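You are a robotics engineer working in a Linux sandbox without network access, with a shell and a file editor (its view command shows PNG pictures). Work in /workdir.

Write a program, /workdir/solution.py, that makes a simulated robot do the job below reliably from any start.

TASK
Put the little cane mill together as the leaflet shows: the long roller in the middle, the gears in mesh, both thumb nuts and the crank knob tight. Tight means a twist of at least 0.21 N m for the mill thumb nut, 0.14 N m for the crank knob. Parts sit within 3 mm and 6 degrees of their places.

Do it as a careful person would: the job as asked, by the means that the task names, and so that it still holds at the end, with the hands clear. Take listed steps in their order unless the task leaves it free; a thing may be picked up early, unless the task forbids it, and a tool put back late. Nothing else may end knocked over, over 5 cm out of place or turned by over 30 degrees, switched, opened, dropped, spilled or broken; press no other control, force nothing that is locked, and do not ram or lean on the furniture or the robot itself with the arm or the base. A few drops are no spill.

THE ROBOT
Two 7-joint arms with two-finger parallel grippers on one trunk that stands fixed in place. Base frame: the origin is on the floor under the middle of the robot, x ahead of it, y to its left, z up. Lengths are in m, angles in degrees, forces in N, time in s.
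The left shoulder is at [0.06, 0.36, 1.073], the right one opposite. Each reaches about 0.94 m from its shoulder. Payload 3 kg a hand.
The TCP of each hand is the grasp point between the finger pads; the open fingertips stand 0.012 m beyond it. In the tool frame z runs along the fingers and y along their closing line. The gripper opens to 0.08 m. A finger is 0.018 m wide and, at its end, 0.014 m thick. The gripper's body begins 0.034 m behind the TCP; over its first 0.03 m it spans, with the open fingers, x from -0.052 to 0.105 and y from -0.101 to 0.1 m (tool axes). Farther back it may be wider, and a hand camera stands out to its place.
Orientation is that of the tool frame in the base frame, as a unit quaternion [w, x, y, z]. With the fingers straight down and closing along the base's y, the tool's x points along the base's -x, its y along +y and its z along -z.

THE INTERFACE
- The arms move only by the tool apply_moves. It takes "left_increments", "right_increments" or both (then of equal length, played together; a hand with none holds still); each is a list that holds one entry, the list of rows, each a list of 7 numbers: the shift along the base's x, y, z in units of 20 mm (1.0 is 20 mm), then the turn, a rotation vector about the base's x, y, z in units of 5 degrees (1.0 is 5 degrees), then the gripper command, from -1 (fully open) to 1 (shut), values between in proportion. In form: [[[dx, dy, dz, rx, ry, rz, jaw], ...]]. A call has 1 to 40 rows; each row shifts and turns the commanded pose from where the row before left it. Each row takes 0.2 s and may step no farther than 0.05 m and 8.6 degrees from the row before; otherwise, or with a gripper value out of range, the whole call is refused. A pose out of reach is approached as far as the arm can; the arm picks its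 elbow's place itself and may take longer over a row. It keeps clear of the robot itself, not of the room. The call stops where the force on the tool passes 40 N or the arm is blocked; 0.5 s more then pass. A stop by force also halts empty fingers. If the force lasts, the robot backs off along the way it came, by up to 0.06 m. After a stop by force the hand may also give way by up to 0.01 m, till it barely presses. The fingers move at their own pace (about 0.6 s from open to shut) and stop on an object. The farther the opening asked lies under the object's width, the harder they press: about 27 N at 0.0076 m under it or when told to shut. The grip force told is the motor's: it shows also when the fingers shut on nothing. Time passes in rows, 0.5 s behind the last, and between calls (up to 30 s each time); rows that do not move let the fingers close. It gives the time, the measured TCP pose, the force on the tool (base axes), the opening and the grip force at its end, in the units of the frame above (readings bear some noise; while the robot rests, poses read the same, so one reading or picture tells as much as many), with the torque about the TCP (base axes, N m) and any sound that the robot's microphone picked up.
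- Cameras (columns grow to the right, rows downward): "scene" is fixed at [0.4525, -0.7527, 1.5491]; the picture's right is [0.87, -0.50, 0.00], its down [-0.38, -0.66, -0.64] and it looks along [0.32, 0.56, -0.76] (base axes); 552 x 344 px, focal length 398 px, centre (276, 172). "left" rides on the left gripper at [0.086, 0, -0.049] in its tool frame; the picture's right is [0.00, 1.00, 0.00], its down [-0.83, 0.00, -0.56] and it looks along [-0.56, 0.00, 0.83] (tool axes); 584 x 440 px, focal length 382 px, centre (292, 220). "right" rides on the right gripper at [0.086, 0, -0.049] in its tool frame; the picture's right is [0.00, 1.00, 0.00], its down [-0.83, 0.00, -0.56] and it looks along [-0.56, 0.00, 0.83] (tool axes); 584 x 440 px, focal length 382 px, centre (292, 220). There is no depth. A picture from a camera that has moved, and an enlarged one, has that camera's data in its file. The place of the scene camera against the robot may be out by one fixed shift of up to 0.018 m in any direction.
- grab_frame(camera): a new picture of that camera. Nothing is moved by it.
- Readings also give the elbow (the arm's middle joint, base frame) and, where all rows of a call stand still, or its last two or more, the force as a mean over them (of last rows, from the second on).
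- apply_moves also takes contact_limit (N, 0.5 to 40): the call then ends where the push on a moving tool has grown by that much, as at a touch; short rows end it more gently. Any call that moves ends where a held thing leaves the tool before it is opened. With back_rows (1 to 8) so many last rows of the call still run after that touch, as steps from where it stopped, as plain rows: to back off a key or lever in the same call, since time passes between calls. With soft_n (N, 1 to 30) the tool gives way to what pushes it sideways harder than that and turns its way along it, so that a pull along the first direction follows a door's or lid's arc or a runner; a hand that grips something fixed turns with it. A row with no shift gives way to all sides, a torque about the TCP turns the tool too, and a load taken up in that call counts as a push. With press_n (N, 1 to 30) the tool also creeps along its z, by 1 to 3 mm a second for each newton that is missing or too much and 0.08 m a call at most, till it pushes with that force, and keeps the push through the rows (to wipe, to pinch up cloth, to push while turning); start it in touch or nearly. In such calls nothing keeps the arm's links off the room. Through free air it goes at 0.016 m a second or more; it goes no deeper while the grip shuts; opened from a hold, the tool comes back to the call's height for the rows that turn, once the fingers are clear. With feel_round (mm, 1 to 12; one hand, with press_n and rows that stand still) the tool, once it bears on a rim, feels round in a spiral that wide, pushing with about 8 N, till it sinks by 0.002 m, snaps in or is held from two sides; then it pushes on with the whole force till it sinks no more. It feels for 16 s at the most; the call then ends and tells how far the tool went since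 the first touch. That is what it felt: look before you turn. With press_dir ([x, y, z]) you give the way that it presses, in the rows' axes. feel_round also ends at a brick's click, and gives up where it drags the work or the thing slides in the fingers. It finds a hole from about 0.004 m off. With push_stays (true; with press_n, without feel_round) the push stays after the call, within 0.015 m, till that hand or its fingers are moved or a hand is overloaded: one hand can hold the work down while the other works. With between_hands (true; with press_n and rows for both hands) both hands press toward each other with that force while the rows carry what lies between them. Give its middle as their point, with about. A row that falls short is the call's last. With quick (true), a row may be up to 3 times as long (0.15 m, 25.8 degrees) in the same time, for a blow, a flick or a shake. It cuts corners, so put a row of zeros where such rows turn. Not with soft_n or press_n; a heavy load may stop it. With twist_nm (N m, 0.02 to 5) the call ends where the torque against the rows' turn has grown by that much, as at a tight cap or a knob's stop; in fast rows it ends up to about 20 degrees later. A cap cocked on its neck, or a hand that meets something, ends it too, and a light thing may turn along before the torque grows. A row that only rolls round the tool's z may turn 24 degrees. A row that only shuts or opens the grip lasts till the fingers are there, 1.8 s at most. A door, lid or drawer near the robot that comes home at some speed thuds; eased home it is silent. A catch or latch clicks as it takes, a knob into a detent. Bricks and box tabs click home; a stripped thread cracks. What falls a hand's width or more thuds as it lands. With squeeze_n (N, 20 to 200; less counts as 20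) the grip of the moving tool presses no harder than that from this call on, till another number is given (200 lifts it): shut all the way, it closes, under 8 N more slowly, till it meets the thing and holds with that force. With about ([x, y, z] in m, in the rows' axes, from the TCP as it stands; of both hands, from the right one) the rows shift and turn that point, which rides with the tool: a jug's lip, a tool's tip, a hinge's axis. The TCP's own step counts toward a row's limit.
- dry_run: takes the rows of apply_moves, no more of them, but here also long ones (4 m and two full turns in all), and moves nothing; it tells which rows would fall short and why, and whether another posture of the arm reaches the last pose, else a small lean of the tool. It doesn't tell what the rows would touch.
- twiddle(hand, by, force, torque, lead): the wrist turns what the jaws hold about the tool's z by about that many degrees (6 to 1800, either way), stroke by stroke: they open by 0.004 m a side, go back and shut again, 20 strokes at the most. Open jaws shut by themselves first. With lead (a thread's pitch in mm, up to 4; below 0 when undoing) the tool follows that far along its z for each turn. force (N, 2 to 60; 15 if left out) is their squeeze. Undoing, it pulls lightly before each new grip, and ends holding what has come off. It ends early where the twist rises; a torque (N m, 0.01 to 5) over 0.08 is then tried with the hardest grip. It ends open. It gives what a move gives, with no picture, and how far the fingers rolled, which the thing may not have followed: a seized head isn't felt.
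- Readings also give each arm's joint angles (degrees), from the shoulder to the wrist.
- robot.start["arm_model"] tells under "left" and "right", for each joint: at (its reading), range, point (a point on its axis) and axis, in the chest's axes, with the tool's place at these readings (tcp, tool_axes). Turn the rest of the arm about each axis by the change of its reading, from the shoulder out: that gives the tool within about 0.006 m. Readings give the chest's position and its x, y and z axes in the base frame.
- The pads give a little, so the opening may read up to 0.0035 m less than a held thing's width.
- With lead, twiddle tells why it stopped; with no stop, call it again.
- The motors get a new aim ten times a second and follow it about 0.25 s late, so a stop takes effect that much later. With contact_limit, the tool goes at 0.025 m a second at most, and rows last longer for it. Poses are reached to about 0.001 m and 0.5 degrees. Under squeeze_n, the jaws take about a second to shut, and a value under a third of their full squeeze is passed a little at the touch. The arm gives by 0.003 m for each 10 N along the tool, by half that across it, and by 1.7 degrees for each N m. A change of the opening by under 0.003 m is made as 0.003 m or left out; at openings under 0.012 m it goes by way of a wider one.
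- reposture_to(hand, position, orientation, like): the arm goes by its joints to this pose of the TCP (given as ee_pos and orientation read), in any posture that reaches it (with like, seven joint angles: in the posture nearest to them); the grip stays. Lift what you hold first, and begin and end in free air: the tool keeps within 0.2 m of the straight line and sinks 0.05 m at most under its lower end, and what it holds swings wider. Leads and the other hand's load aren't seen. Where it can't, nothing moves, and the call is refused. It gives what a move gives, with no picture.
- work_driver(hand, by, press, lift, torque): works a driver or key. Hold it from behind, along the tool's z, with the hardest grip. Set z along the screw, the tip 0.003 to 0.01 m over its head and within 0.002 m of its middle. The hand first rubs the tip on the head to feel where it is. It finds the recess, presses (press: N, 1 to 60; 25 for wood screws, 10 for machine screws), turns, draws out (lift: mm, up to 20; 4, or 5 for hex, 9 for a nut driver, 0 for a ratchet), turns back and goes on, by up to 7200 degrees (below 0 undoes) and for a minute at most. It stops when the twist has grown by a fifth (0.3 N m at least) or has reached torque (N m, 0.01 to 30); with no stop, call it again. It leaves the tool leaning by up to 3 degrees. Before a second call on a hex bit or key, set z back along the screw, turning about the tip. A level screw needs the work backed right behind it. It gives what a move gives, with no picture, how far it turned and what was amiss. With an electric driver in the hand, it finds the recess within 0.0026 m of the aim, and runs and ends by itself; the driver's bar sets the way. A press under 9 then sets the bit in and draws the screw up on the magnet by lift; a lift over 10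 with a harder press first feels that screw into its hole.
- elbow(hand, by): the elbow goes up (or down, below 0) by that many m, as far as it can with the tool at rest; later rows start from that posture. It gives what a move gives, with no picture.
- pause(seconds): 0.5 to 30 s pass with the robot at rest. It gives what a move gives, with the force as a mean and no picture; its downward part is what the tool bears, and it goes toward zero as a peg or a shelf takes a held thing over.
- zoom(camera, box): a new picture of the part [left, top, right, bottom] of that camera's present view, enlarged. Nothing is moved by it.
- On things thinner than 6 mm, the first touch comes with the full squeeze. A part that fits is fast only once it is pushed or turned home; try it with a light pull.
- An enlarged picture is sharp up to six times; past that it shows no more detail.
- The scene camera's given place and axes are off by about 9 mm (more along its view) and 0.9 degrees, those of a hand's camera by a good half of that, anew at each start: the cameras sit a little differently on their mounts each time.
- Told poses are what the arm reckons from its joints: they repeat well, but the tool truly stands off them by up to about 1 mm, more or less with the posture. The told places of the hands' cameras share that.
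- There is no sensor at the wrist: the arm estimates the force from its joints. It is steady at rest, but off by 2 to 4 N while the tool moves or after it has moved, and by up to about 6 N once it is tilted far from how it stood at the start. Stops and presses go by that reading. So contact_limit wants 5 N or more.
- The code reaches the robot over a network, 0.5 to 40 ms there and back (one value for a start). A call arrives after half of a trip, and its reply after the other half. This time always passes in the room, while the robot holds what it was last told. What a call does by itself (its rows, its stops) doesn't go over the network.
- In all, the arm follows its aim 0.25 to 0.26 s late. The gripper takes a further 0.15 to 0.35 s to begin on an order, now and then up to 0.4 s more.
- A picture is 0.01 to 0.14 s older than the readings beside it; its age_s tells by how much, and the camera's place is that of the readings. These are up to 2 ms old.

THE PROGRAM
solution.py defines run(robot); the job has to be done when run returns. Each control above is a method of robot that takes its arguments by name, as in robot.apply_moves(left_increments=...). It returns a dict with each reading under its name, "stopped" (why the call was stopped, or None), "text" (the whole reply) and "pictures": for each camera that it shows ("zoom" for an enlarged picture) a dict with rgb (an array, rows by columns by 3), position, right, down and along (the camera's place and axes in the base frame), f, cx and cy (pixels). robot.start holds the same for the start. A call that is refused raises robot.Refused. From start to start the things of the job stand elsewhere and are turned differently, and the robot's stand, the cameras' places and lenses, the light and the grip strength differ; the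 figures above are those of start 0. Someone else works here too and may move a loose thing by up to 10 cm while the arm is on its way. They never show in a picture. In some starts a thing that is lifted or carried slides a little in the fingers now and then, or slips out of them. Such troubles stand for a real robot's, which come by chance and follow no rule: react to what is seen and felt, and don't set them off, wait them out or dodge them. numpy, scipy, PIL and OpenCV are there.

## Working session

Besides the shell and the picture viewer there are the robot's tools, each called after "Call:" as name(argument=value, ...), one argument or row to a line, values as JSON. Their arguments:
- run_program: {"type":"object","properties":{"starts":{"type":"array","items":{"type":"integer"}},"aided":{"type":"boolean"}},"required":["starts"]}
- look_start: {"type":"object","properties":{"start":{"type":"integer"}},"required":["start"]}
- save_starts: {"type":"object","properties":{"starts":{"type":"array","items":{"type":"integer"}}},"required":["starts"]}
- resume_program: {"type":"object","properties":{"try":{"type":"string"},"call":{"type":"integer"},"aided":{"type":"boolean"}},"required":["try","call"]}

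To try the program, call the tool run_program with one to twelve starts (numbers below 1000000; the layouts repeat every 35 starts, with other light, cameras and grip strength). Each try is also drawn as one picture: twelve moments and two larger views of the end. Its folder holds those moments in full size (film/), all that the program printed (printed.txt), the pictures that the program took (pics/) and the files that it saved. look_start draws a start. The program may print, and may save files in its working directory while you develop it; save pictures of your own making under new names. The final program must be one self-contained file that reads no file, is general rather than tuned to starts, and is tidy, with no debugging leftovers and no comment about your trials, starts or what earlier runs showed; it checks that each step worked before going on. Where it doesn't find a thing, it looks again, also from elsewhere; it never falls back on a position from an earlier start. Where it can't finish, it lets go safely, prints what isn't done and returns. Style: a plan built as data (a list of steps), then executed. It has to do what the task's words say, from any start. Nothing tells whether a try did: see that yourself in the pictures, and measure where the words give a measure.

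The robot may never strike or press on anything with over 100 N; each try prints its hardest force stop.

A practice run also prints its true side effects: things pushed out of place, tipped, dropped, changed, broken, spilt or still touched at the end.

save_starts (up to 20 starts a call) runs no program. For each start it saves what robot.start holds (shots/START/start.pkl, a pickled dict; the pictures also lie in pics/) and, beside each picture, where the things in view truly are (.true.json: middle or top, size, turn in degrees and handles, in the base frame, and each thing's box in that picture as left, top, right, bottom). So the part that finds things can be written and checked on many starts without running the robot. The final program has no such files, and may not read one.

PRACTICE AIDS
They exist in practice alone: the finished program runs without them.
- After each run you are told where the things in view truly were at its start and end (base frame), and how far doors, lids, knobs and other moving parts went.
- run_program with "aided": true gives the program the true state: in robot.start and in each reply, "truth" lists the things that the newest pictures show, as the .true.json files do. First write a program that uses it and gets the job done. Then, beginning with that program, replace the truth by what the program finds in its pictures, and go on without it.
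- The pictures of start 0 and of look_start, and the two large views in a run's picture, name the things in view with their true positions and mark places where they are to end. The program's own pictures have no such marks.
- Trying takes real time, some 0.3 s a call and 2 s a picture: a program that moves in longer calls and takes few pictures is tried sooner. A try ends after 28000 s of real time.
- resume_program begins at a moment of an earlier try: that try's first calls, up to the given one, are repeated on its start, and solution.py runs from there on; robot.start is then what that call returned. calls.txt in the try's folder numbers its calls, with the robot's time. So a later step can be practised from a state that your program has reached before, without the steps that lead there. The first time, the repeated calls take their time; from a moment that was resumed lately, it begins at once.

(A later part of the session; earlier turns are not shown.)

```bash
cd /workdir && cat src/d_hand.py src/e_bench.py
```

```text
# ---------------------------------------------------------------- the hands

FINGERS_DOWN = np.diag([-1.0, 1.0, -1.0])
WIDEST = 0.08
HAND_BOXES = np.array([
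    ((-24, -102, -100), (24, 102, -34)), ((70, -16, -85), (109, 16, -45)), ((20, -8, -100), (80, 8, -66)),
    ((-53, -17, -90), (-20, 17, -42)), ((-45, -45, -210), (45, 45, -98))]) * MM
WRIST_REACH = 0.703


def tool_axes(yaw, tilt=0.0):
    """Fingers down; at yaw 0 the camera is on the robot's side, and tilt swings the tips away from it."""
    return turn('z', yaw) @ turn('y', -tilt) @ FINGERS_DOWN


def finger_boxes(width):
    half = width / 2 / MM
    one = [((-9, half, -6), (9, half + 14, 12)), ((-10.5, half, -34), (10.5, half + 26, -6))]
    other = [((low[0], -high[1], low[2]), (high[0], -low[1], high[2])) for low, high in one]
    return np.array(one + other) * MM


def corners(boxes):
    return np.array([corner for box in boxes for corner in itertools.product(*box.T)])


def clearance(tool, width, points):
    """The least distance from the hand at this pose to the points; without a width, its fingers don't count."""
    local = apply(inverse(tool), points)
    local = local[np.abs(local).max(1) < 0.25][:, None]
    boxes = HAND_BOXES if width is None else np.vstack([HAND_BOXES, finger_boxes(width)])
    outside = np.maximum(boxes[:, 0] - local, local - boxes[:, 1])
    distance = np.linalg.norm(np.maximum(outside, 0), axis=2) + np.minimum(outside.max(2), 0)
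    return float(distance.min(initial=0.1))


class Slip(Trouble):
    """A part has left the fingers."""

    def __init__(self, thing):
        super().__init__(f'the {thing.shape.name} slipped out of the fingers')
        self.place = thing.middle


class Hand:
    """One arm with its gripper and its camera."""

    def __init__(self, robot, name):
        self.robot, self.name = robot, name
        self.side = 1 if name == 'left' else -1
        self.shoulder = np.array(robot.start['chest position']) + robot.start['arm_model'][name]['point'][0]
        self.read(robot.start)
        self.aim, self.opening, self.squeeze = self.pose, WIDEST, 200
        self.mount = np.eye(4)
        self.lens = inverse(self.pose) @ View(robot.start['pictures'][name]).told
        self.sensor = View(robot.start['pictures'][name])
        self.held, self.held_width = None, 0.0

    def read(self, reply):
        w, *xyz = reply[self.name + '_orientation']
        self.pose = frame(reply[self.name + '_ee_pos'], Rotation.from_quat([*xyz, w]).as_matrix())
        self.force = np.array(reply[self.name + '_ft_force'])
        self.torque = np.array(reply[self.name + '_ft_torque'])
        self.width = reply[self.name + '_width']

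    @property
    def position(self):
        return self.pose[:3, 3]

    @property
    def load(self):
        """The held part where it is now."""
        return Thing(self.held.shape, self.pose @ self.held.pose)

    @property
    def blockers(self):
        return [Thing(Shape('fingers', [ring(1, 0)], boxes=finger_boxes(self.width) / MM), self.pose)]

    @property
    def bulk(self):
        """Points all over the hand and its load, in the tool's frame."""
        own = Shape('hand', [ring(1, 0)], boxes=np.vstack([HAND_BOXES[:-1], finger_boxes(self.width)]) / MM).hull
        return np.vstack([own, self.held.hull]) if self.held else own

    def stretch(self, tool):
        """How far the wrist would be from the shoulder."""
        axis = tool[:3, 2]
        span = tool[:3, 3] - 0.207 * axis - self.shoulder
        along = span @ axis
        return float(np.hypot(along, np.linalg.norm(span - along * axis) - 0.088))

    def swing_and_yaw(self, tool):
        """An orientation as a lean and then a yaw, the yaw counted within the last joint's range."""
        axis = np.cross(-UP, tool[:3, 2])
        swing = unit(axis) * np.arctan2(np.linalg.norm(axis), -tool[2, 2])
        yaw = yaw_of(Rotation.from_rotvec(-swing).as_matrix() @ tool[:3, :3] @ FINGERS_DOWN)
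        middle = self.middle_yaw(tool)
        return turn('z', -yaw) @ swing, middle + wrap(yaw - middle)

    def middle_yaw(self, tool):
        span = tool[:3, 3] - 0.207 * tool[:3, 2] - self.shoulder
        return float(np.degrees(np.arctan2(span[1], span[0]))) - 45 * self.side

    def strain(self, tool):
        """0 for an easy pose, 1 or more for one beyond the arm's reach or the wrist's range."""
        twist = abs(self.swing_and_yaw(tool)[1] - self.middle_yaw(tool))
        return max(0.0, 1 + (self.stretch(tool) - WRIST_REACH) / 0.04, 1 + (twist - 150) / 40)

    def stations(self, start, end, pace, spin):
        """Poses from start to end, a row apart, eased at both ends if the way is long."""
        (swing0, yaw0), (swing1, yaw1) = self.swing_and_yaw(start), self.swing_and_yaw(end)
        shift = end[:3, 3] - start[:3, 3]
        angle = np.hypot(np.degrees(np.linalg.norm(swing1 - swing0)), yaw1 - yaw0)
        rows = max(1, int(np.ceil(max(np.linalg.norm(shift) / pace, angle / spin))))
        weights = np.ones(rows) if rows < 2 or pace < 0.01 else np.r_[0.5, np.ones(rows - 1), 0.5]
        return [frame(start[:3, 3] + s * shift, turn('z', yaw0 + s * (yaw1 - yaw0))
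                      @ Rotation.from_rotvec(swing0 + s * (swing1 - swing0)).as_matrix() @ FINGERS_DOWN)
                for s in np.cumsum(weights) / weights.sum()]

    def rows(self, poses):
        """The increments that lead through these poses, as an argument for the robot."""
        rows = [[*((b[:3, 3] - a[:3, 3]) / 0.02),
                 *(Rotation.from_matrix(b[:3, :3] @ a[:3, :3].T).as_rotvec(degrees=True) / 5),
                 1 - 2 * self.opening / WIDEST] for a, b in zip([self.aim, *poses], poses)]
        return {self.name + '_increments': [np.array(rows).tolist()]}

    def can_reach(self, *waypoints):
        """Asks the robot whether the arm would get through these poses."""
        poses = [self.aim]
        for waypoint in waypoints:
            poses += self.stations(poses[-1], waypoint, 0.3, 45)
        reply = self.robot.dry_run(**self.rows(poses[1:]))
        return 'short' not in reply['text']

    def play(self, poses, **options):
        """Sends the hand through these poses, one a row. Returns why it stopped, or None."""
        for begin in range(0, len(poses), 40):
            way = poses[begin:begin + 40]
            reply = self.robot.apply_moves(**self.rows(way), **options)
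            self.aim = way[-1]
            self.take_note(reply)
            if reply['stopped']:
                return reply['stopped']
        return None

    def take_note(self, reply):
        self.read(reply)
        self.reply = reply
        if reply['stopped'] or np.linalg.norm(self.position - self.aim[:3, 3]) > 0.015:
            self.aim = self.pose
        if self.held and ('left the tool' in (reply['stopped'] or '') or self.width < self.held_width - 0.006):
            lost, self.held = self.load, None
            raise Slip(lost)

    def go(self, *waypoints, pace=0.04, spin=8.0, **options):
        poses = [self.aim]
        for waypoint in waypoints:
            if not np.allclose(poses[-1], waypoint, atol=1e-5):
                poses += self.stations(poses[-1], waypoint, pace, spin)
        return self.play(poses[1:], **options)

    def move(self, *waypoints, **options):
        """A move through free air, which has to arrive."""
        stopped = self.go(*waypoints, **options)
        off = inverse(waypoints[-1]) @ self.pose
        if stopped or np.linalg.norm(off[:3, 3]) > 0.015 or Rotation.from_matrix(off[:3, :3]).magnitude() > 0.06:
            raise Trouble(f'the {self.name} hand did not get where it was sent')

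    def home_in(self, *waypoints, **options):
        """A move that also takes out what the arm sags or lags at its end."""
        self.move(*waypoints, **options)
        goal = waypoints[-1]
        for _ in range(2):
            if np.linalg.norm((goal[:3, 3] - self.position) * [1, 1, 0.5]) > 0.3 * MM:
                self.aim = self.pose
                self.play([goal])

    def rise(self, height, **options):
        self.move(shifted(self.aim, height * UP), **options)

    def roll_to(self, yaw, spin=22, **options):
        """Turns the upright hand about its own axis, in the long rows that a pure roll may take."""
        angle = yaw - self.swing_and_yaw(self.aim)[1]
        shares = np.linspace(0, 1, 2 + int(abs(angle) / spin))[1:]
        return self.play([self.aim @ flat(0, 0, 0, -share * angle) for share in shares], **options)

    def jaws(self, opening, squeeze=200):
        self.opening = float(np.clip(opening, 0, WIDEST))
        self.play([self.aim], **({} if squeeze == self.squeeze else {'squeeze_n': squeeze}))
        self.squeeze = squeeze

    def hold(self, thing):
        """Takes note of the part on which the fingers have shut."""
        self.held, self.held_width = Thing(thing.shape, inverse(self.pose) @ thing.pose), self.width

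    def feel_round(self):
        """Presses the load down and feels in a spiral for the way in."""
        self.play([self.aim] * 3, press_n=10, press_dir=[0, 0, -1], feel_round=3)
        self.aim = self.pose

    def let_go(self, opening):
        """Takes the strain off the arm, so that it doesn't spring, and opens the fingers."""
        self.held = None
        if np.linalg.norm(self.position - self.aim[:3, 3]) > 0.5 * MM:
            self.play([self.pose])
        self.jaws(opening)

    def camera_at(self, tool):
        self.sensor.pose = tool @ self.lens @ self.mount
        return self.sensor

    def look(self, points=None, margin=0.004, most=5.0):
        """A picture, enlarged round the points if there are any."""
        box = None
        if points is not None:
            pixels, size = self.camera_at(self.pose).project(points), self.sensor.size
            border = margin * self.sensor.scale(points)
            low, high = np.clip(pixels.min(0) - border, 0, size), np.clip(pixels.max(0) + border, 0, size)
            half = size / 2 * max(((high - low) / size).max(), 1 / most)
            middle = np.clip((low + high) / 2, half, size - half)
            box = [int(round(v)) for v in (*(middle - half), *(middle + half))] if half[0] < 0.46 * size[0] else None
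        reply = self.robot.zoom(camera=self.name, box=box) if box else self.robot.grab_frame(camera=self.name)
        picture = dict(next(iter(reply['pictures'].values())), position=(self.pose @ self.lens)[:3, 3])
        return View(picture, self.mount, self.blockers)

    def facing(self, point, yaw, tilt, distance):
        """The tool pose that puts the point in the middle of the picture at that distance."""
        axes = tool_axes(yaw, tilt)
        return frame(point - axes @ apply(self.lens, distance * UP), axes)


# ---------------------------------------------------------------- the bench

TABLE, TRAY, TABLE_EDGE = 0.73, 0.734, 0.55
LEVELS = {BASE: TABLE, PLATE: TRAY + 0.008, SHORT_ROLLER: TRAY + 0.002, LONG_ROLLER: TRAY + 0.002}
STOCK = {'left': {GEAR: 3, BUSH: 6, SHORT_ROLLER: 2, LONG_ROLLER: 1},
         'right': {PLATE: 1, NUT: 2, KNOB: 1, SPACER: 2, CRANK: 1}}
ROLLERS = (SHORT_ROLLER, LONG_ROLLER)
CELL, GRID = 0.004, (300, 500)


def cells(points):
    """The cells of the table's grid in which the points lie."""
    return tuple(np.clip(((points[:, :2] + [0, 1]) / CELL).astype(int), 0, np.array(GRID) - 1).T)


class Relief:
    """How high things stand on the table, each widened by a margin."""

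    def __init__(self, points, margin):
        heights = np.full(GRID, TRAY + 0.02, np.float32)
        np.maximum.at(heights, cells(points), points[:, 2])
        size = 2 * round(margin / CELL) + 1
        self.heights = cv2.dilate(heights, cv2.getStructuringElement(cv2.MORPH_ELLIPSE, (size, size))) + margin

    def lift(self, points):
        """How far these points have to rise to pass over everything."""
        return float((self.heights[cells(points)] - points[:, 2]).max())


class Bench:
    """The two hands and what they know of the table: trays, loose parts and the mill so far."""

    def __init__(self, robot):
        self.robot = robot
        self.hands = {name: Hand(robot, name) for name in ('left', 'right')}
        self.trays = {}
        self.loose = []
        self.homes = []
        self.last_seen = np.array([0.75, 0, TRAY])
        self.base = None
        self.fitted = []
        self.setbacks = 0
        self.dice = np.random.default_rng(0)

    @property
    def mill(self):
        if self.base is None:
            return []
        return [Thing(BASE, self.base)] + [self.placed(part) for part in self.fitted]

    def obstacles(self, but=None):
        return np.vstack([[0, 0, 0], *[thing.hull for thing in self.mill + self.loose if thing is not but]])

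    def fitted_at(self, shapes, x):
        """The part of one of these shapes that was fitted last at that place along the row (mm)."""
        return [part for part in self.fitted if part.shape in shapes and abs(part.pose[0, 3] - x * MM) < 0.01][-1]

    def placed(self, part):
        """A fitted part where it stands on the table."""
        return Thing(part.shape, self.base @ part.pose)

    def rest_of_mill(self, part=None):
        """The mill without this fitted part, or without the base."""
        return [thing for thing, own in zip(self.mill, [None, *self.fitted]) if own is not part]

    def whim(self):
        """A random cost that makes each new attempt at a step go about it a little differently."""
        return self.setbacks * self.dice.uniform(0, 0.6)

    def other(self, hand):
        return self.hands['right' if hand.name == 'left' else 'left']

    def travel(self, hand, goal, margin=0.014):
        """Takes the hand up, over all that is in the way, and down to the goal."""
        if apart(self.other(hand).pose, goal) < 0.45:
            self.park(self.other(hand))
        relief, bulk = Relief(self.obstacles(), margin), hand.bulk
        start, end = hand.aim.copy(), goal.copy()
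        lifts = [pose[2, 3] + relief.lift(apply(pose, bulk)) for pose in [start, *hand.stations(start, end, 0.01, 4)]]
        if max(lifts) < min(start[2, 3], end[2, 3]):
            return hand.home_in(goal)
        start[2, 3] = end[2, 3] = max(*lifts, start[2, 3], end[2, 3])
        hand.home_in(start, end, goal)

    def park(self, hand):
        spot = frame((0.48, 0.46 * hand.side, 1.05), tool_axes(0))
        if apart(hand.pose, spot) > 0.02:
            above = hand.aim.copy()
            above[2, 3] = max(above[2, 3], 1.0)
            hand.move(above, spot)

    def view_of(self, hand, point, distance, yaw=0.0, tilt=-8.0):
        """Brings the camera to face the point, with the hand tilted as far as its reach asks."""
        poses = [hand.facing(np.array(point), yaw, t, distance) for t in np.arange(tilt, 40, 6)]
        self.travel(hand, next((pose for pose in poses if hand.strain(pose) < 0.7), poses[-1]))
        return hand.look()

    def note_tray(self, hand, view):
        """Keeps the outline of the blue tray on this hand's side."""
        mask = cv2.morphologyEx(has_hue(view.rgb, BLUE, 0.3).astype(np.uint8), cv2.MORPH_OPEN, np.ones((13, 13)))
        contours = cv2.findContours(mask, cv2.RETR_EXTERNAL, cv2.CHAIN_APPROX_SIMPLE)[0]
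        if contours:
            outline = view.on_level(max(contours, key=cv2.contourArea)[:, 0] + 0.5, TRAY + 0.008)[:, :2]
            if not view.shows(np.insert(outline, 2, TRAY + 0.008, 1)).all():
                outline = np.vstack([outline, self.trays.get(hand.name, outline)])
            self.trays[hand.name] = cv2.convexHull(outline.astype(np.float32))[:, 0]

    def recognise(self, hand, view, shapes, closely):
        """The upright parts of these shapes in the view; closely, each is confirmed in an enlarged picture."""
        found = []
        for shape in shapes:
            slack, span = (4, 4, 4, 0, 0, 10), (2, 2, 0, 0, 0, shape.period / 2 if shape.round_top else 0)
            for thing, _ in candidates(view, shape, LEVELS.get(shape, TRAY)):
                thing, share = settle(view, thing, slack, span)
                if share < 0.8 * CONVINCING or any(overlap(thing, other) for other in self.mill):
                    continue
                if closely and view.shows(thing.hull).mean() > 0.95:
                    thing, share = settle(hand.look(thing.hull), thing, slack, span)
                    if share > CONVINCING:
                        found.append((share, thing))
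                elif not closely:
                    found.append((share, thing))
        kept = []
        for _, thing in sorted(found, key=lambda pair: -pair[0]):
            if not any(overlap(thing, other) for other in kept):
                kept.append(thing)
        return kept

    def take_stock(self, hand, view, shapes):
        """Brings the list of loose parts up to date with what this view shows."""
        found = self.recognise(hand, view, shapes, closely=True)
        self.loose = found + [old for old in self.loose if not any(overlap(old, new) for new in found)
                              and not (old.shape in shapes and view.clearly_shows(old.hull))]

    def known(self, shape):
        return [thing for thing in self.loose if thing.shape is shape]

    def misses(self, shape):
        """Whether a part of this shape is neither fitted nor known to lie somewhere."""
        return sum(thing.shape is shape for thing in self.loose + self.fitted) < {**STOCK['left'], **STOCK['right']}[shape]

    def lacking(self, hand):
        """The shapes of which this hand's tray should hold more than have been seen."""
        shapes = [shape for shape in STOCK[hand.name] if self.misses(shape)]
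        return list({*shapes, *ROLLERS}) if set(shapes) & set(ROLLERS) else shapes

    def tray_view(self, hand, ahead=0.0, aside=0.0, distance=0.38):
        middle = np.array(cv2.minAreaRect(self.trays[hand.name])[0]) + (ahead, aside)
        view = self.view_of(hand, (*middle, TRAY), distance)
        self.note_tray(hand, view)
        return view

    def find_tray(self, hand):
        """Finds the hand's tray, and roughly what is on it."""
        for aside in (0.27, 0.45):
            if hand.name not in self.trays:
                self.note_tray(hand, self.view_of(hand, (0.75, aside * hand.side, TRAY), 0.42))
        if hand.name not in self.trays:
            raise Trouble(f'there is no tray on the {hand.name}')
        seen = self.recognise(hand, self.tray_view(hand, 0.02), list(STOCK[hand.name]), closely=False)
        self.loose = [thing for thing in self.loose if thing.shape not in STOCK[hand.name]]
        self.loose += [t for t in seen if cv2.pointPolygonTest(self.trays[hand.name], t.pose[:2, 3], False) > 0]

    def survey(self, hand):
        """Finds all the parts on the hand's tray."""
        shapes = list(STOCK[hand.name])
        stations = ((0.02, 0, 0.38), (0.09, 0, 0.34), (0.03, 0.08, 0.33), (0.03, -0.08, 0.33))
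        for station in stations:
            self.take_stock(hand, self.tray_view(hand, *station), shapes)
            shapes = self.lacking(hand)
            if not shapes:
                break
        self.homes += [Thing(thing.shape, thing.pose) for thing in self.loose if thing.shape in STOCK[hand.name]]

    def calibrate(self, hand):
        """Finds how the camera sits on the hand, from several views of the flat parts."""
        marks = [t for t in self.loose if t.shape in STOCK[hand.name] and t.shape in (GEAR, BUSH, NUT, PLATE)]
        if len(marks) < 2:
            raise Trouble(f'too few parts on the {hand.name} tray')
        middle = np.mean([thing.top.mean(0) for thing in marks], 0)
        rolls = [frame(middle + 0.125 * UP, tool_axes(yaw)) for yaw in (0, 85, -85)]
        swings = [hand.facing(middle, 0, tilt, distance) for tilt, distance in ((-8, 0.33), (20, 0.2), (-18, 0.2))]
        views = []
        for pose in rolls + [pose for pose in swings if hand.strain(pose) < 0.9]:
            self.travel(hand, pose)
            views.append(hand.look())
            hand.mount, moved, error = adjust_mount(views, marks, len(rolls))
            for thing, better in zip(marks, moved):
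                thing.pose = better.pose
        if error > 0.6:
            raise Trouble(f"the {hand.name} camera's views do not agree")

    def find_base(self, hand):
        """Searches between the trays for the base, with what has been built on it."""
        gap = np.mean([outline[:, 1].mean() for outline in self.trays.values()])
        around = (0.78, gap) if self.base is None else self.base[:2, 3]
        for ahead, aside in ((0, 0), (0.06, -0.1), (0.06, 0.1), (-0.1, 0)):
            view = self.view_of(hand, (around[0] + ahead, around[1] + aside, TABLE + 0.03), 0.36)
            if self.spot_base(view):
                return
        raise Trouble('the base is not to be seen')

    def spot_base(self, view):
        before = self.base
        seeds = [thing.pose for shape in (BASE, BASE_OUTLINE) for thing, _ in candidates(view, shape, TABLE, most=3)]
        best = (0.8 * CONVINCING, None)
        for self.base in [pose @ flat(0, 0, 0, yaw) for pose in seeds + ([] if before is None else [before])
                          for yaw in ((0, 180) if self.fitted else (0,))]:
            share = self.refit(view, (4, 4, 0, 0, 0, 2))
            kept = before is not None and abs(wrap(yaw_of(self.base) - yaw_of(before))) < 90
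            best = max(best, (share + 0.04 * kept, self.base), key=first)
        self.base = before if best[1] is None else best[1]
        return best[1] is not None

    def refit(self, view, span, spot=(0, 0, 30)):
        """Fits the whole mill to the view, so that it is truest at that spot of it (mm).

        Returns the share of its edges that were found.
        """
        pivot = self.base @ frame(np.array(spot) * MM)
        motion, share = fit(view, self.mill, pivot, (4, 4, 3, 0.6, 0.6, 2), span)
        self.base = upright(motion @ pivot) @ frame(-np.array(spot) * MM)
        return share
```

```bash
cd /workdir && cat src/f_tow.py src/g_handling.py src/gz_strays.py
```

```text
# ---------------------------------------------------------------- drawing the base within reach

SWERVE = 4.6  # how far the base turns (rad) for each m that a stud is pulled sideways
FOOTPRINT = np.vstack([oblong(120, 55, 0, 12), oblong(16, 72, 0, 12)])[:, :2]


def towed(places, end, directions, step):
    """Base places (rows of x, y, yaw in rad) after the stud at that end is pulled one step."""
    def along(yaws):
        return end * STUD * MM * np.stack([np.cos(yaws), np.sin(yaws)], -1)

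    sideways = end * np.sin(directions - places[:, 2])
    yaws = places[:, 2] + SWERVE * step * sideways
    studs = places[:, :2] + along(places[:, 2]) + step * np.stack([np.cos(directions), np.sin(directions)], -1)
    return np.column_stack([studs - along(yaws), yaws])


class Towing:
    """Plans pulls on the studs that bring the base where both hands work on it with ease."""

    def __init__(self, bench):
        self.bench = bench
        taken = np.zeros(GRID, np.uint8)
        for outline in bench.trays.values():
            cv2.fillConvexPoly(taken, np.column_stack(cells(outline)[::-1]).astype(np.int32), 1)
        for thing in bench.loose:
            taken[cells(thing.hull)] = 1
        taken[:int((TABLE_EDGE - 0.012) / CELL)] = 1
        self.free = (cv2.distanceTransform(1 - taken, cv2.DIST_L2, 5) - cv2.distanceTransform(taken, cv2.DIST_L2, 5)) * CELL

    @staticmethod
    def spots(places, points):
        """Where these points of the base lie, for each place."""
        cos, sin = np.cos(places[:, 2:]), np.sin(places[:, 2:])
        return places[:, None, :2] + np.stack([cos * points[:, 0] - sin * points[:, 1],
                                               sin * points[:, 0] + cos * points[:, 1]], -1)

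    def room(self, places):
        spots = self.spots(places, FOOTPRINT)
        return self.free[cells(spots.reshape(-1, 2))].reshape(len(places), -1).min(1)

    def shortfall(self, places):
        """By how much the studs and the holes lie beyond easy reach."""
        def beyond(hand, offset, reach):
            spots = self.spots(places, np.array([[-offset, 0], [offset, 0]]) * MM)
            return np.linalg.norm(spots - self.bench.hands[hand].shoulder[:2], axis=2).max(1) - reach

        return np.maximum(beyond('right', STUD, 0.782), beyond('left', PITCH, 0.782))

    def first_pull(self):
        """The stud's end and the way to pull it, or None if pulling gains nothing."""
        base = self.bench.base
        places = np.array([[*base[:2, 3], np.radians(yaw_of(base))]])
        if self.shortfall(places)[0] < 0.004:
            return None
        least_room = min(0.012, self.room(places)[0] - 0.001)
        best, choice = self.shortfall(places)[0] - 0.004, None
        costs, firsts = np.zeros(1), None
        for _ in range(3):
            reached = []
            for end in (-1, 1):
                source = np.repeat(np.arange(len(places)), 24)
                directions = np.tile(np.radians(np.arange(0, 360, 15)), len(places))
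                now = places[source]
                studs = self.spots(now, np.array([[end * STUD * MM, 0]]))[:, 0]
                reach = np.min([np.linalg.norm(studs - hand.shoulder[:2], axis=1) for hand in self.bench.hands.values()], 0)
                alive = reach < 0.87
                fees = costs[source] + 0.003 + 0.2 * np.maximum(reach - 0.795, 0)
                rates = 0.03 + 0.1 * np.maximum(-end * np.cos(directions - now[:, 2]), 0)
                for length in np.arange(0.01, 0.205, 0.01):
                    now, source, directions, fees, rates = (v[alive] for v in (now, source, directions, fees, rates))
                    now = towed(towed(now, end, directions, 0.005), end, directions, 0.005)
                    alive = self.room(now) >= least_room if len(now) else np.zeros(0, bool)
                    pulls = firsts[source] if firsts is not None else np.column_stack(
                        [np.full(len(now), end), length * np.cos(directions), length * np.sin(directions)])
                    reached.append(np.column_stack([now, fees + rates * length, pulls])[alive])
            reached = np.vstack(reached)
            if not len(reached):
                break
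            totals = np.maximum(self.shortfall(reached[:, :3]), -0.008) + reached[:, 3] \
                + 0.5 * np.maximum(0.012 - self.room(reached[:, :3]), 0)
            reached, totals = reached[totals.argsort()], np.sort(totals)
            if totals[0] < best:
                best, choice = totals[0], (int(reached[0, 4]), np.array([*reached[0, 5:], 0]))
            distinct = np.sort(np.unique(np.round(reached[:, :3] / (0.02, 0.02, 0.2)), axis=0, return_index=True)[1])[:120]
            places, costs, firsts = reached[distinct, :3], reached[distinct, 3], reached[distinct, 4:]
        return choice


def pull_stud(bench, end, shift):
    """Takes a stud by its smooth part and slides the base along the table."""
    def stud():
        return apply(bench.base, np.array([end * STUD, 0, 112]) * MM)

    def askew(axes):
        """How much of the pull the pads would have to carry by friction alone."""
        return abs(unit(shift) @ axes[:, 0])

    def cost(option):
        hand, axes = option
        poses = [frame(stud() + share * shift, axes) for share in (0, 1)]
        tight = max(0.02 - clearance(pose, 0.04, loose) for pose in poses)
        strain = max(hand.strain(pose) for pose in poses)
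        return max(0.3 * strain, 20 * (strain - 0.9)) + 200 * max(tight, 0) + 2 * askew(axes) ** 2 + 3 * (1 + axes[2, 2])

    loose = np.vstack([thing.hull for thing in bench.loose])
    hand, axes = min(((hand, tool_axes(yaw, tilt)) for hand in bench.hands.values() if not hand.held
                      for yaw in range(-120, 121, 10) for tilt in (0, 12, 24)), key=cost)
    if askew(axes) > 0.6:
        shift = unit(shift) * min(np.linalg.norm(shift), 0.04)
    hand.jaws(0.045)
    bench.travel(hand, frame(stud() + 0.07 * UP, axes))
    before = stud()
    if bench.refit(hand.look(), (5, 5, 0, 0, 0, 3)) < CONVINCING or np.linalg.norm(stud() - before) > 0.012:
        return
    hand.move(frame(stud() + 0.05 * UP, axes))
    if not hand.go(frame(stud(), axes), pace=0.005, contact_limit=10):
        hand.jaws(0)
        if hand.width > 0.005:
            hand.go(shifted(hand.aim, shift * (1 + 0.003 / np.linalg.norm(shift))), pace=0.004, contact_limit=26)
    hand.let_go(0.035)
    hand.rise(0.06)


def draw_base_near(bench):
    for _ in range(9):
        bench.find_base(bench.hands['right'])
        pull = Towing(bench).first_pull()
        if pull is None:
            return
        pull_stud(bench, *pull)
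    raise Trouble('the base could not be drawn within reach')
# ---------------------------------------------------------------- taking and placing

@dataclass
class Grip:
    """How a part is held: its width there, how high over its foot the fingertips end (mm),
    the hand's yaws and tilts to choose from, and how far along the part the hand sits (mm)."""
    width: float
    tips: float
    yaws: tuple = (0,)
    tilts: tuple = (0, 10, 20, 30)
    along: float = 0

    def poses(self):
        """The tool's poses in the part's frame."""
        for yaw, tilt in itertools.product(self.yaws, self.tilts):
            height = self.tips + 12 * np.cos(np.radians(tilt)) + 9 * abs(np.sin(np.radians(tilt)))
            yield frame(np.array([self.along, 0, height]) * MM, tool_axes(yaw, tilt))


GRIPS = {
    BUSH: Grip(26, 11.5), SHORT_ROLLER: Grip(9.8, 107, tilts=(0, 12, 18, 24, 30)),
    LONG_ROLLER: Grip(9.8, 110, tilts=(0, 12, 18, 24, 30)), SPACER: Grip(20, 80),
    PLATE: Grip(40, 2.5, tilts=(0,), along=32), NUT: Grip(30, 3, tilts=(0,)),
    GEAR: Grip(47.3, 4, yaws=(15, 45, 75), tilts=(0, 10)), CRANK: Grip(24, 3, tilts=(0, 10, 20)),
    KNOB: Grip(28, 7.5, tilts=(0,))}
GAP = 0.006  # between each open finger and the part
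HOVER = 0.01  # between a carried part and what it goes onto


def turns(pose, period):
    """The poses in which a part with this period looks the same."""
    return [pose @ flat(0, 0, 0, yaw) for yaw in np.arange(0, 360, period or 15)]


def awkwardness(hand, tool, width, obstacles):
    """How little the hand would like to come down to this pose: 0 is easy, from 10 on it can't be done."""
    strain = max(hand.strain(tool), hand.strain(shifted(tool, 0.1 * UP)) - 0.1)
    if strain > 0.95:
        return 20 + strain
    room = min(clearance(shifted(tool, height * UP), width, obstacles) for height in (0, 0.025, 0.06))
    twist = abs(hand.swing_and_yaw(tool)[1] - hand.middle_yaw(tool) - 45 * hand.side)
    return strain ** 2 + twist / 300 + 3 * max(0.0, 1 - room / 0.008) ** 2 + (10 if room < 0.0005 else 0)


def nearby(points, pose, radius=0.17):
    return points[np.linalg.norm(points[:, :2] - pose[:2, 3], axis=1) < radius]


def take(bench, hand, thing, tool, width):
    """Picks the part up with the tool at this pose in the part's frame, where it is that wide."""
    shape = thing.shape
    hand.jaws(width + 2 * GAP)
    hover = shifted(thing.pose @ tool, 0.04 * UP)
    bench.travel(hand, shifted(hover, max(0.0, thing.hull[:, 2].max() + 0.02 - hover[2, 3]) * UP))
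    bench.loose.remove(thing)
    bench.last_seen = thing.middle
    view, others = hand.look(thing.hull), bench.mill + bench.loose
    if lean_of(thing.pose) > 0.1:
        seen, share = settle_freely(view, thing, others, 0.6)
    else:
        seen, share = settle(view, thing, (3, 3, 1.5, 0, 0, 4), (5, 5, 0, 0, 0, 6 if shape.period else 0), others)
    if share < CONVINCING:
        raise Trouble(f'the {shape.name} is no longer where it was')
    goal = seen.pose @ tool
    hand.home_in(shifted(goal, 0.022 * UP))
    if hand.go(goal, pace=0.005, contact_limit=9) and hand.position[2] > goal[2, 3] + 0.002:
        raise Trouble(f'the fingers met something beside the {shape.name}')
    hand.jaws(0)
    if not -0.0045 < hand.width - width < 0.0015:
        raise Trouble(f'the fingers did not close on the {shape.name}')
    hand.hold(seen)
    hand.rise(0.03, pace=0.008)


def gauge(hand, others):
    """Measures how the part sits in the fingers. Returns whether the picture showed that."""
    load = hand.load
    sideways = unit(np.cross(hand.pose[:3, 1], load.pose[:3, 2]))
    pivot = frame(hand.position, np.column_stack([sideways, np.cross(load.pose[:3, 2], sideways), load.pose[:3, 2]]))
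    view = hand.look(load.hull)
    fits = [fit(view, [load], pivot, (2, 1, 2, 0.5, 2, 2), span, others) for span in ((1.5, 1, 1.5, 0, 2, 0), (8, 0, 8, 0, 15, 0))]
    motion, share = fits[int(fits[1][1] > fits[0][1] + 0.05)]
    if share > CONVINCING:
        hand.held = Thing(load.shape, inverse(hand.pose) @ motion @ load.pose)
    return share > CONVINCING


def lower(hand, seat, entry, until=-0.005):
    """Lowers the load from just over the entry till it bears. Returns how much it stays short of its seat."""
    goal = seat @ inverse(hand.held.pose)
    for limit in (9, 13):
        poses = [hand.aim]
        for height, pace in ((entry - 0.004, 0.002), (0.004, 0.004), (-0.005, 0.0015)):
            height = max(height, until)
            if goal[2, 3] + height < poses[-1][2, 3] - 1e-4:
                poses += hand.stations(poses[-1], frame((*hand.aim[:2, 3], goal[2, 3] + height), hand.aim[:3, :3]), pace, 8)
        hand.play(poses[1:], contact_limit=limit)
        short = hand.position[2] - goal[2, 3]
        if not max(until, 0) + 0.003 < short < entry - 0.004:
            break
    return short


def feed(hand, seat, entry, until=-0.005):
    """Lowers the load, feeling round wherever it stops on a rim. Returns whether it came down far enough."""
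    for feelings in range(4):
        short = lower(hand, seat, entry, until)
        if short < max(until, 0) + 0.003 or feelings == 3:
            break
        height = hand.position[2]
        hand.feel_round()
        if hand.position[2] > height - 0.001:
            return False
    return -0.0035 < short < max(until, 0) + 0.003


def release(bench, hand):
    bench.last_seen = hand.load.middle
    hand.let_go(hand.width + 1.5 * GAP)
    hand.rise(0.045, pace=0.015)


# ---------------------------------------------------------------- parts that have gone astray

ANY_YAW = tuple(range(0, 360, 15))
HOLDS = {  # where a part can be gripped however it lies: its width, the x and z there (mm), and the hand's yaws
    BUSH: [(26, 0, 14, ANY_YAW)], NUT: [(30, 0, 8, ANY_YAW)], KNOB: [(28, 0, 8, ANY_YAW)],
    GEAR: [(47.3, 0, 7, tuple(range(15, 360, 30)))], SPACER: [(20, 0, 76, ANY_YAW)],
    SHORT_ROLLER: [(40, 0, 75, ANY_YAW)], LONG_ROLLER: [(40, 0, 75, ANY_YAW)],
    PLATE: [(40, x, 5, (0, 180)) for x in (-20, 20)],
    CRANK: [(21, 74, 42, ANY_YAW), (16, 40, 11, (0, 180))]}
RIGHTS_ITSELF = {BUSH: 22, NUT: 22, KNOB: 22, GEAR: 22, PLATE: 10, CRANK: 8}  # from this lean, when let go
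STANDS = {SHORT_ROLLER: 0.016, LONG_ROLLER: 0.016, SPACER: 0.04, PLATE: 0.008, CRANK: 0.008}  # the depth of their stands
TILE = 0.06


def confirm(bench, hand, view, seeds):
    """The best of the seeds that enlarged pictures bear out as a part not yet known, or None."""
    known, best, close = bench.mill + bench.loose, (CONVINCING, None), None
    for seed in seeds:
        if best[1] and np.linalg.norm(seed.middle - best[1].middle) > 0.03 or not view.shows(seed.middle, 10):
            continue
        thing, share = settle_freely(view, seed, known, 0.7)
        if share < 0.75 * CONVINCING:
            continue
        close = close if best[1] else hand.look(thing.hull, margin=0.008)
        for start in (thing, seed):
            thing, share = settle_freely(close, start, known)
            whole = len(close.visible([thing], known)) / max(1, len(close.visible([thing])))
            if whole > 0.45 and thing.hull[:, 2].min() > TABLE - 0.008 and close.coloured(thing) \
                    and all(np.linalg.norm(thing.middle - other.middle) > 0.008 for other in known):
                best = max(best, (share, thing), key=first)
    return best[1]


def search(bench, shape, hints=()):
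    """Looks for a part that is not accounted for, first where it was last seen, then all over the table."""
    around = bench.last_seen[:2]
    grid = sorted(itertools.product((0.64, 0.86), np.arange(-0.7, 0.6, 0.21)), key=lambda spot: np.linalg.norm(around - spot))
    stations = [(around + (ahead, 0), yaw) for ahead, yaw in ((0.02, 0), (0.06, 70), (0.06, -70))] + [(spot, 0) for spot in grid]
    homes = [home for home in bench.homes if home.shape is shape and not any(overlap(home, t) for t in bench.loose)]
    floor = np.array(list(itertools.product(np.arange(TABLE_EDGE, 1.05, TILE), np.arange(-0.85, 0.8, TILE), [TRAY + 0.004])))
    tops = [apply(bench.base, [x * MM, 0, 0.128]) for x in range(-120, 121, 60)] if bench.fitted[8:] else []
    spots = np.vstack([floor, *tops])
    for (x, y), yaw in stations:
        hand = min(bench.hands.values(), key=lambda one: abs(one.shoulder[1] - y) + (9 if one.held else 0))
        hand.jaws(WIDEST)
        view = bench.view_of(hand, (min(x, 0.9), y, TRAY), 0.33, yaw)
        near = spots[view.shows(spots, -15) & (np.linalg.norm(spots - view.eye, axis=1) < 0.5)]
        seeds = strays(view, shape, near, bench.mill + bench.loose, TILE)[:8] + homes + [Thing(shape, pose) for pose in hints]
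        thing = confirm(bench, hand, view, seeds)
        if thing:
            return thing
    return None


def is_handy(bench, hand, thing):
    """Whether the part stands upright, off the mill, where this hand can take it in its usual way."""
    if lean_of(thing.pose) > 9 or thing.hull[:, 2].min() > TRAY + 0.02 or \
            (np.abs(apply(inverse(bench.base), thing.middle)[:2]) < (0.12, 0.055)).all():
        return False
    grip, here = GRIPS[thing.shape], nearby(bench.obstacles(but=thing), thing.pose)
    return any(awkwardness(hand, pose @ tool, grip.width * MM + 2 * GAP, here) < 10
               for tool in grip.poses() for pose in turns(thing.pose, thing.shape.period))


def clears_floor(tool, width, floor):
    """Whether the fingers stay off that level, and the rest of the hand off the trays' rims."""
    return apply(tool, corners(finger_boxes(width)))[:, 2].min() > floor + 0.0005 and \
        apply(tool, corners(HAND_BOXES))[:, 2].min() > TRAY + 0.011


def any_holds(thing):
    """The widths, and the tool's poses in the part's frame, at which it can be gripped as it lies."""
    floor = thing.hull[:, 2].min()
    for width, x, z, yaws in HOLDS[thing.shape]:
        for yaw, tilt in itertools.product(yaws, range(-180, 180, 6)):
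            axes = tool_axes(yaw, tilt)
            _, closing, pointing = (thing.pose[:3, :3] @ axes)[2]
            for back in (0, 0.004, 0.008) if pointing < -0.64 and abs(closing) < (0.14 if yaws is ANY_YAW else 0.45) else ():
                tool = frame(np.array([x, 0, z]) * MM - back * axes[:, 2], axes)
                if clears_floor(thing.pose @ tool, width * MM + 2 * GAP, floor) and clearance(tool, None, thing.shape.hull) > 0.002:
                    yield width * MM, tool
                    break


def setting_down(shape, tool, width, lying):
    """The penalties and the part's poses, at yaw 0 on a floor at 0, in which the tool can set it down."""
    for tilt in range(-60, 61, 3):
        pose = frame(rotation=tool_axes(0, tilt) @ tool[:3, :3].T)
        pose = shifted(pose, -apply(pose, shape.hull)[:, 2].min() * UP)
        lean, most = lean_of(pose), RIGHTS_ITSELF.get(shape, 0)
        if clears_floor(shifted(pose @ tool, TRAY * UP), width + 2 * GAP, TRAY):
            if lean < most:
                yield lean / most + abs(tilt) / 90, pose
            elif lean < 9:
                level = shifted(upright(pose), -pose[2, 3] * UP)
                yield lean / 9, level
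            elif lying and abs(lean - 90) < 20:
                yield 6 + abs(lean - 90) / 20, pose


def resting_place(bench, hand, shape, tool, width, pose, but=None):
    """The cost, the pose and the stand's depth of the best free place for a part that is set down like this."""
    others = bench.obstacles(but)
    vacant = [home for home in bench.homes if not any(overlap(home, thing) for thing in bench.loose if thing is not but)]
    stands = [home.hull[home.hull[:, 2] < TRAY + 0.025] for home in bench.homes if home.shape in STANDS]
    clutter, places = cKDTree(np.vstack([others, *stands])), []
    for home in vacant:
        if home.shape is shape and shape in STANDS and lean_of(pose) < 0.1:
            places += [(0, seat, STANDS[shape]) for seat in turns(home.pose, shape.period if shape in (PLATE, CRANK) else 0)]
        elif home.shape not in STANDS and (shape not in ROLLERS or lean_of(pose) > 45):
            for yaw in range(0, 360, 30):
                seat = flat(*home.pose[:2, 3], TRAY, yaw) @ shifted(pose, -apply(pose, shape.middle) * [1, 1, 0] * (shape is not CRANK))
                hull = apply(seat, shape.hull[::5])
                if clutter.query(hull)[0].min() > 0.01 and any(
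                        all(cv2.pointPolygonTest(outline, point[:2], True) > 0.01 for point in hull) for outline in bench.trays.values()):
                    places.append((0.5 * (home.shape is not shape), seat, 0.0))
    return min([(cost + awkwardness(hand, seat @ tool, width + 2 * GAP, nearby(others, seat)) + bench.whim(), seat, depth)
                for cost, seat, depth in places], key=first, default=(99, None, 0))


def set_down(bench, hand, seat, depth):
    """Carries the load to that pose, in a stand of that depth or on a tray, and lets go."""
    hover = shifted(seat, (depth + HOVER) * UP)
    bench.travel(hand, hover @ inverse(hand.held.pose))
    if depth and gauge(hand, bench.loose):
        hand.home_in(hover @ inverse(hand.held.pose), pace=0.005, spin=3)
    (feed if depth else lower)(hand, seat, depth + 0.004)
    release(bench, hand)


def put_away(bench, hand):
    """Sets down what the hand holds, as it holds it."""
    shape, tool = hand.held.shape, inverse(hand.held.pose)
    ways = sorted(setting_down(shape, tool, hand.width, True), key=first)[:3]
    cost, seat, depth = min((resting_place(bench, hand, shape, tool, hand.width, pose) for _, pose in ways),
                            key=first, default=(99, None, 0))
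    if cost >= 10:
        raise Trouble(f'there is no place for the {shape.name}')
    set_down(bench, hand, seat, depth)


def set_right(bench, thing):
    """Moves the part to a tray: upright if one grip allows that, else on its side."""
    shape, here = thing.shape, nearby(bench.obstacles(but=thing), thing.pose)
    options = []
    for width, tool in any_holds(thing):
        for penalty, pose in sorted(setting_down(shape, tool, width, True), key=first)[:1]:
            for hand in bench.hands.values():
                cost = awkwardness(hand, thing.pose @ tool, width + 2 * GAP, here) + bench.whim()
                if cost < 10:
                    options.append((cost + penalty + 1 + (thing.pose @ tool)[2, 2] + (shape not in STOCK[hand.name]),
                                    hand, width, tool, pose))
    for _, hand, width, tool, pose in sorted(options, key=first)[:40]:
        cost, seat, depth = resting_place(bench, hand, shape, tool, width, pose, thing)
        if cost < 10:
            bench.park(bench.other(hand))
            poses = [thing.pose @ tool, seat @ tool]
            if hand.can_reach(*[shifted(pose, height * UP) for pose in poses for height in (0.12, 0, 0.12)]):
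                take(bench, hand, thing, tool, width)
                return set_down(bench, hand, seat, depth)
    raise Trouble(f'the {shape.name} lies where no hand can set it right')
```

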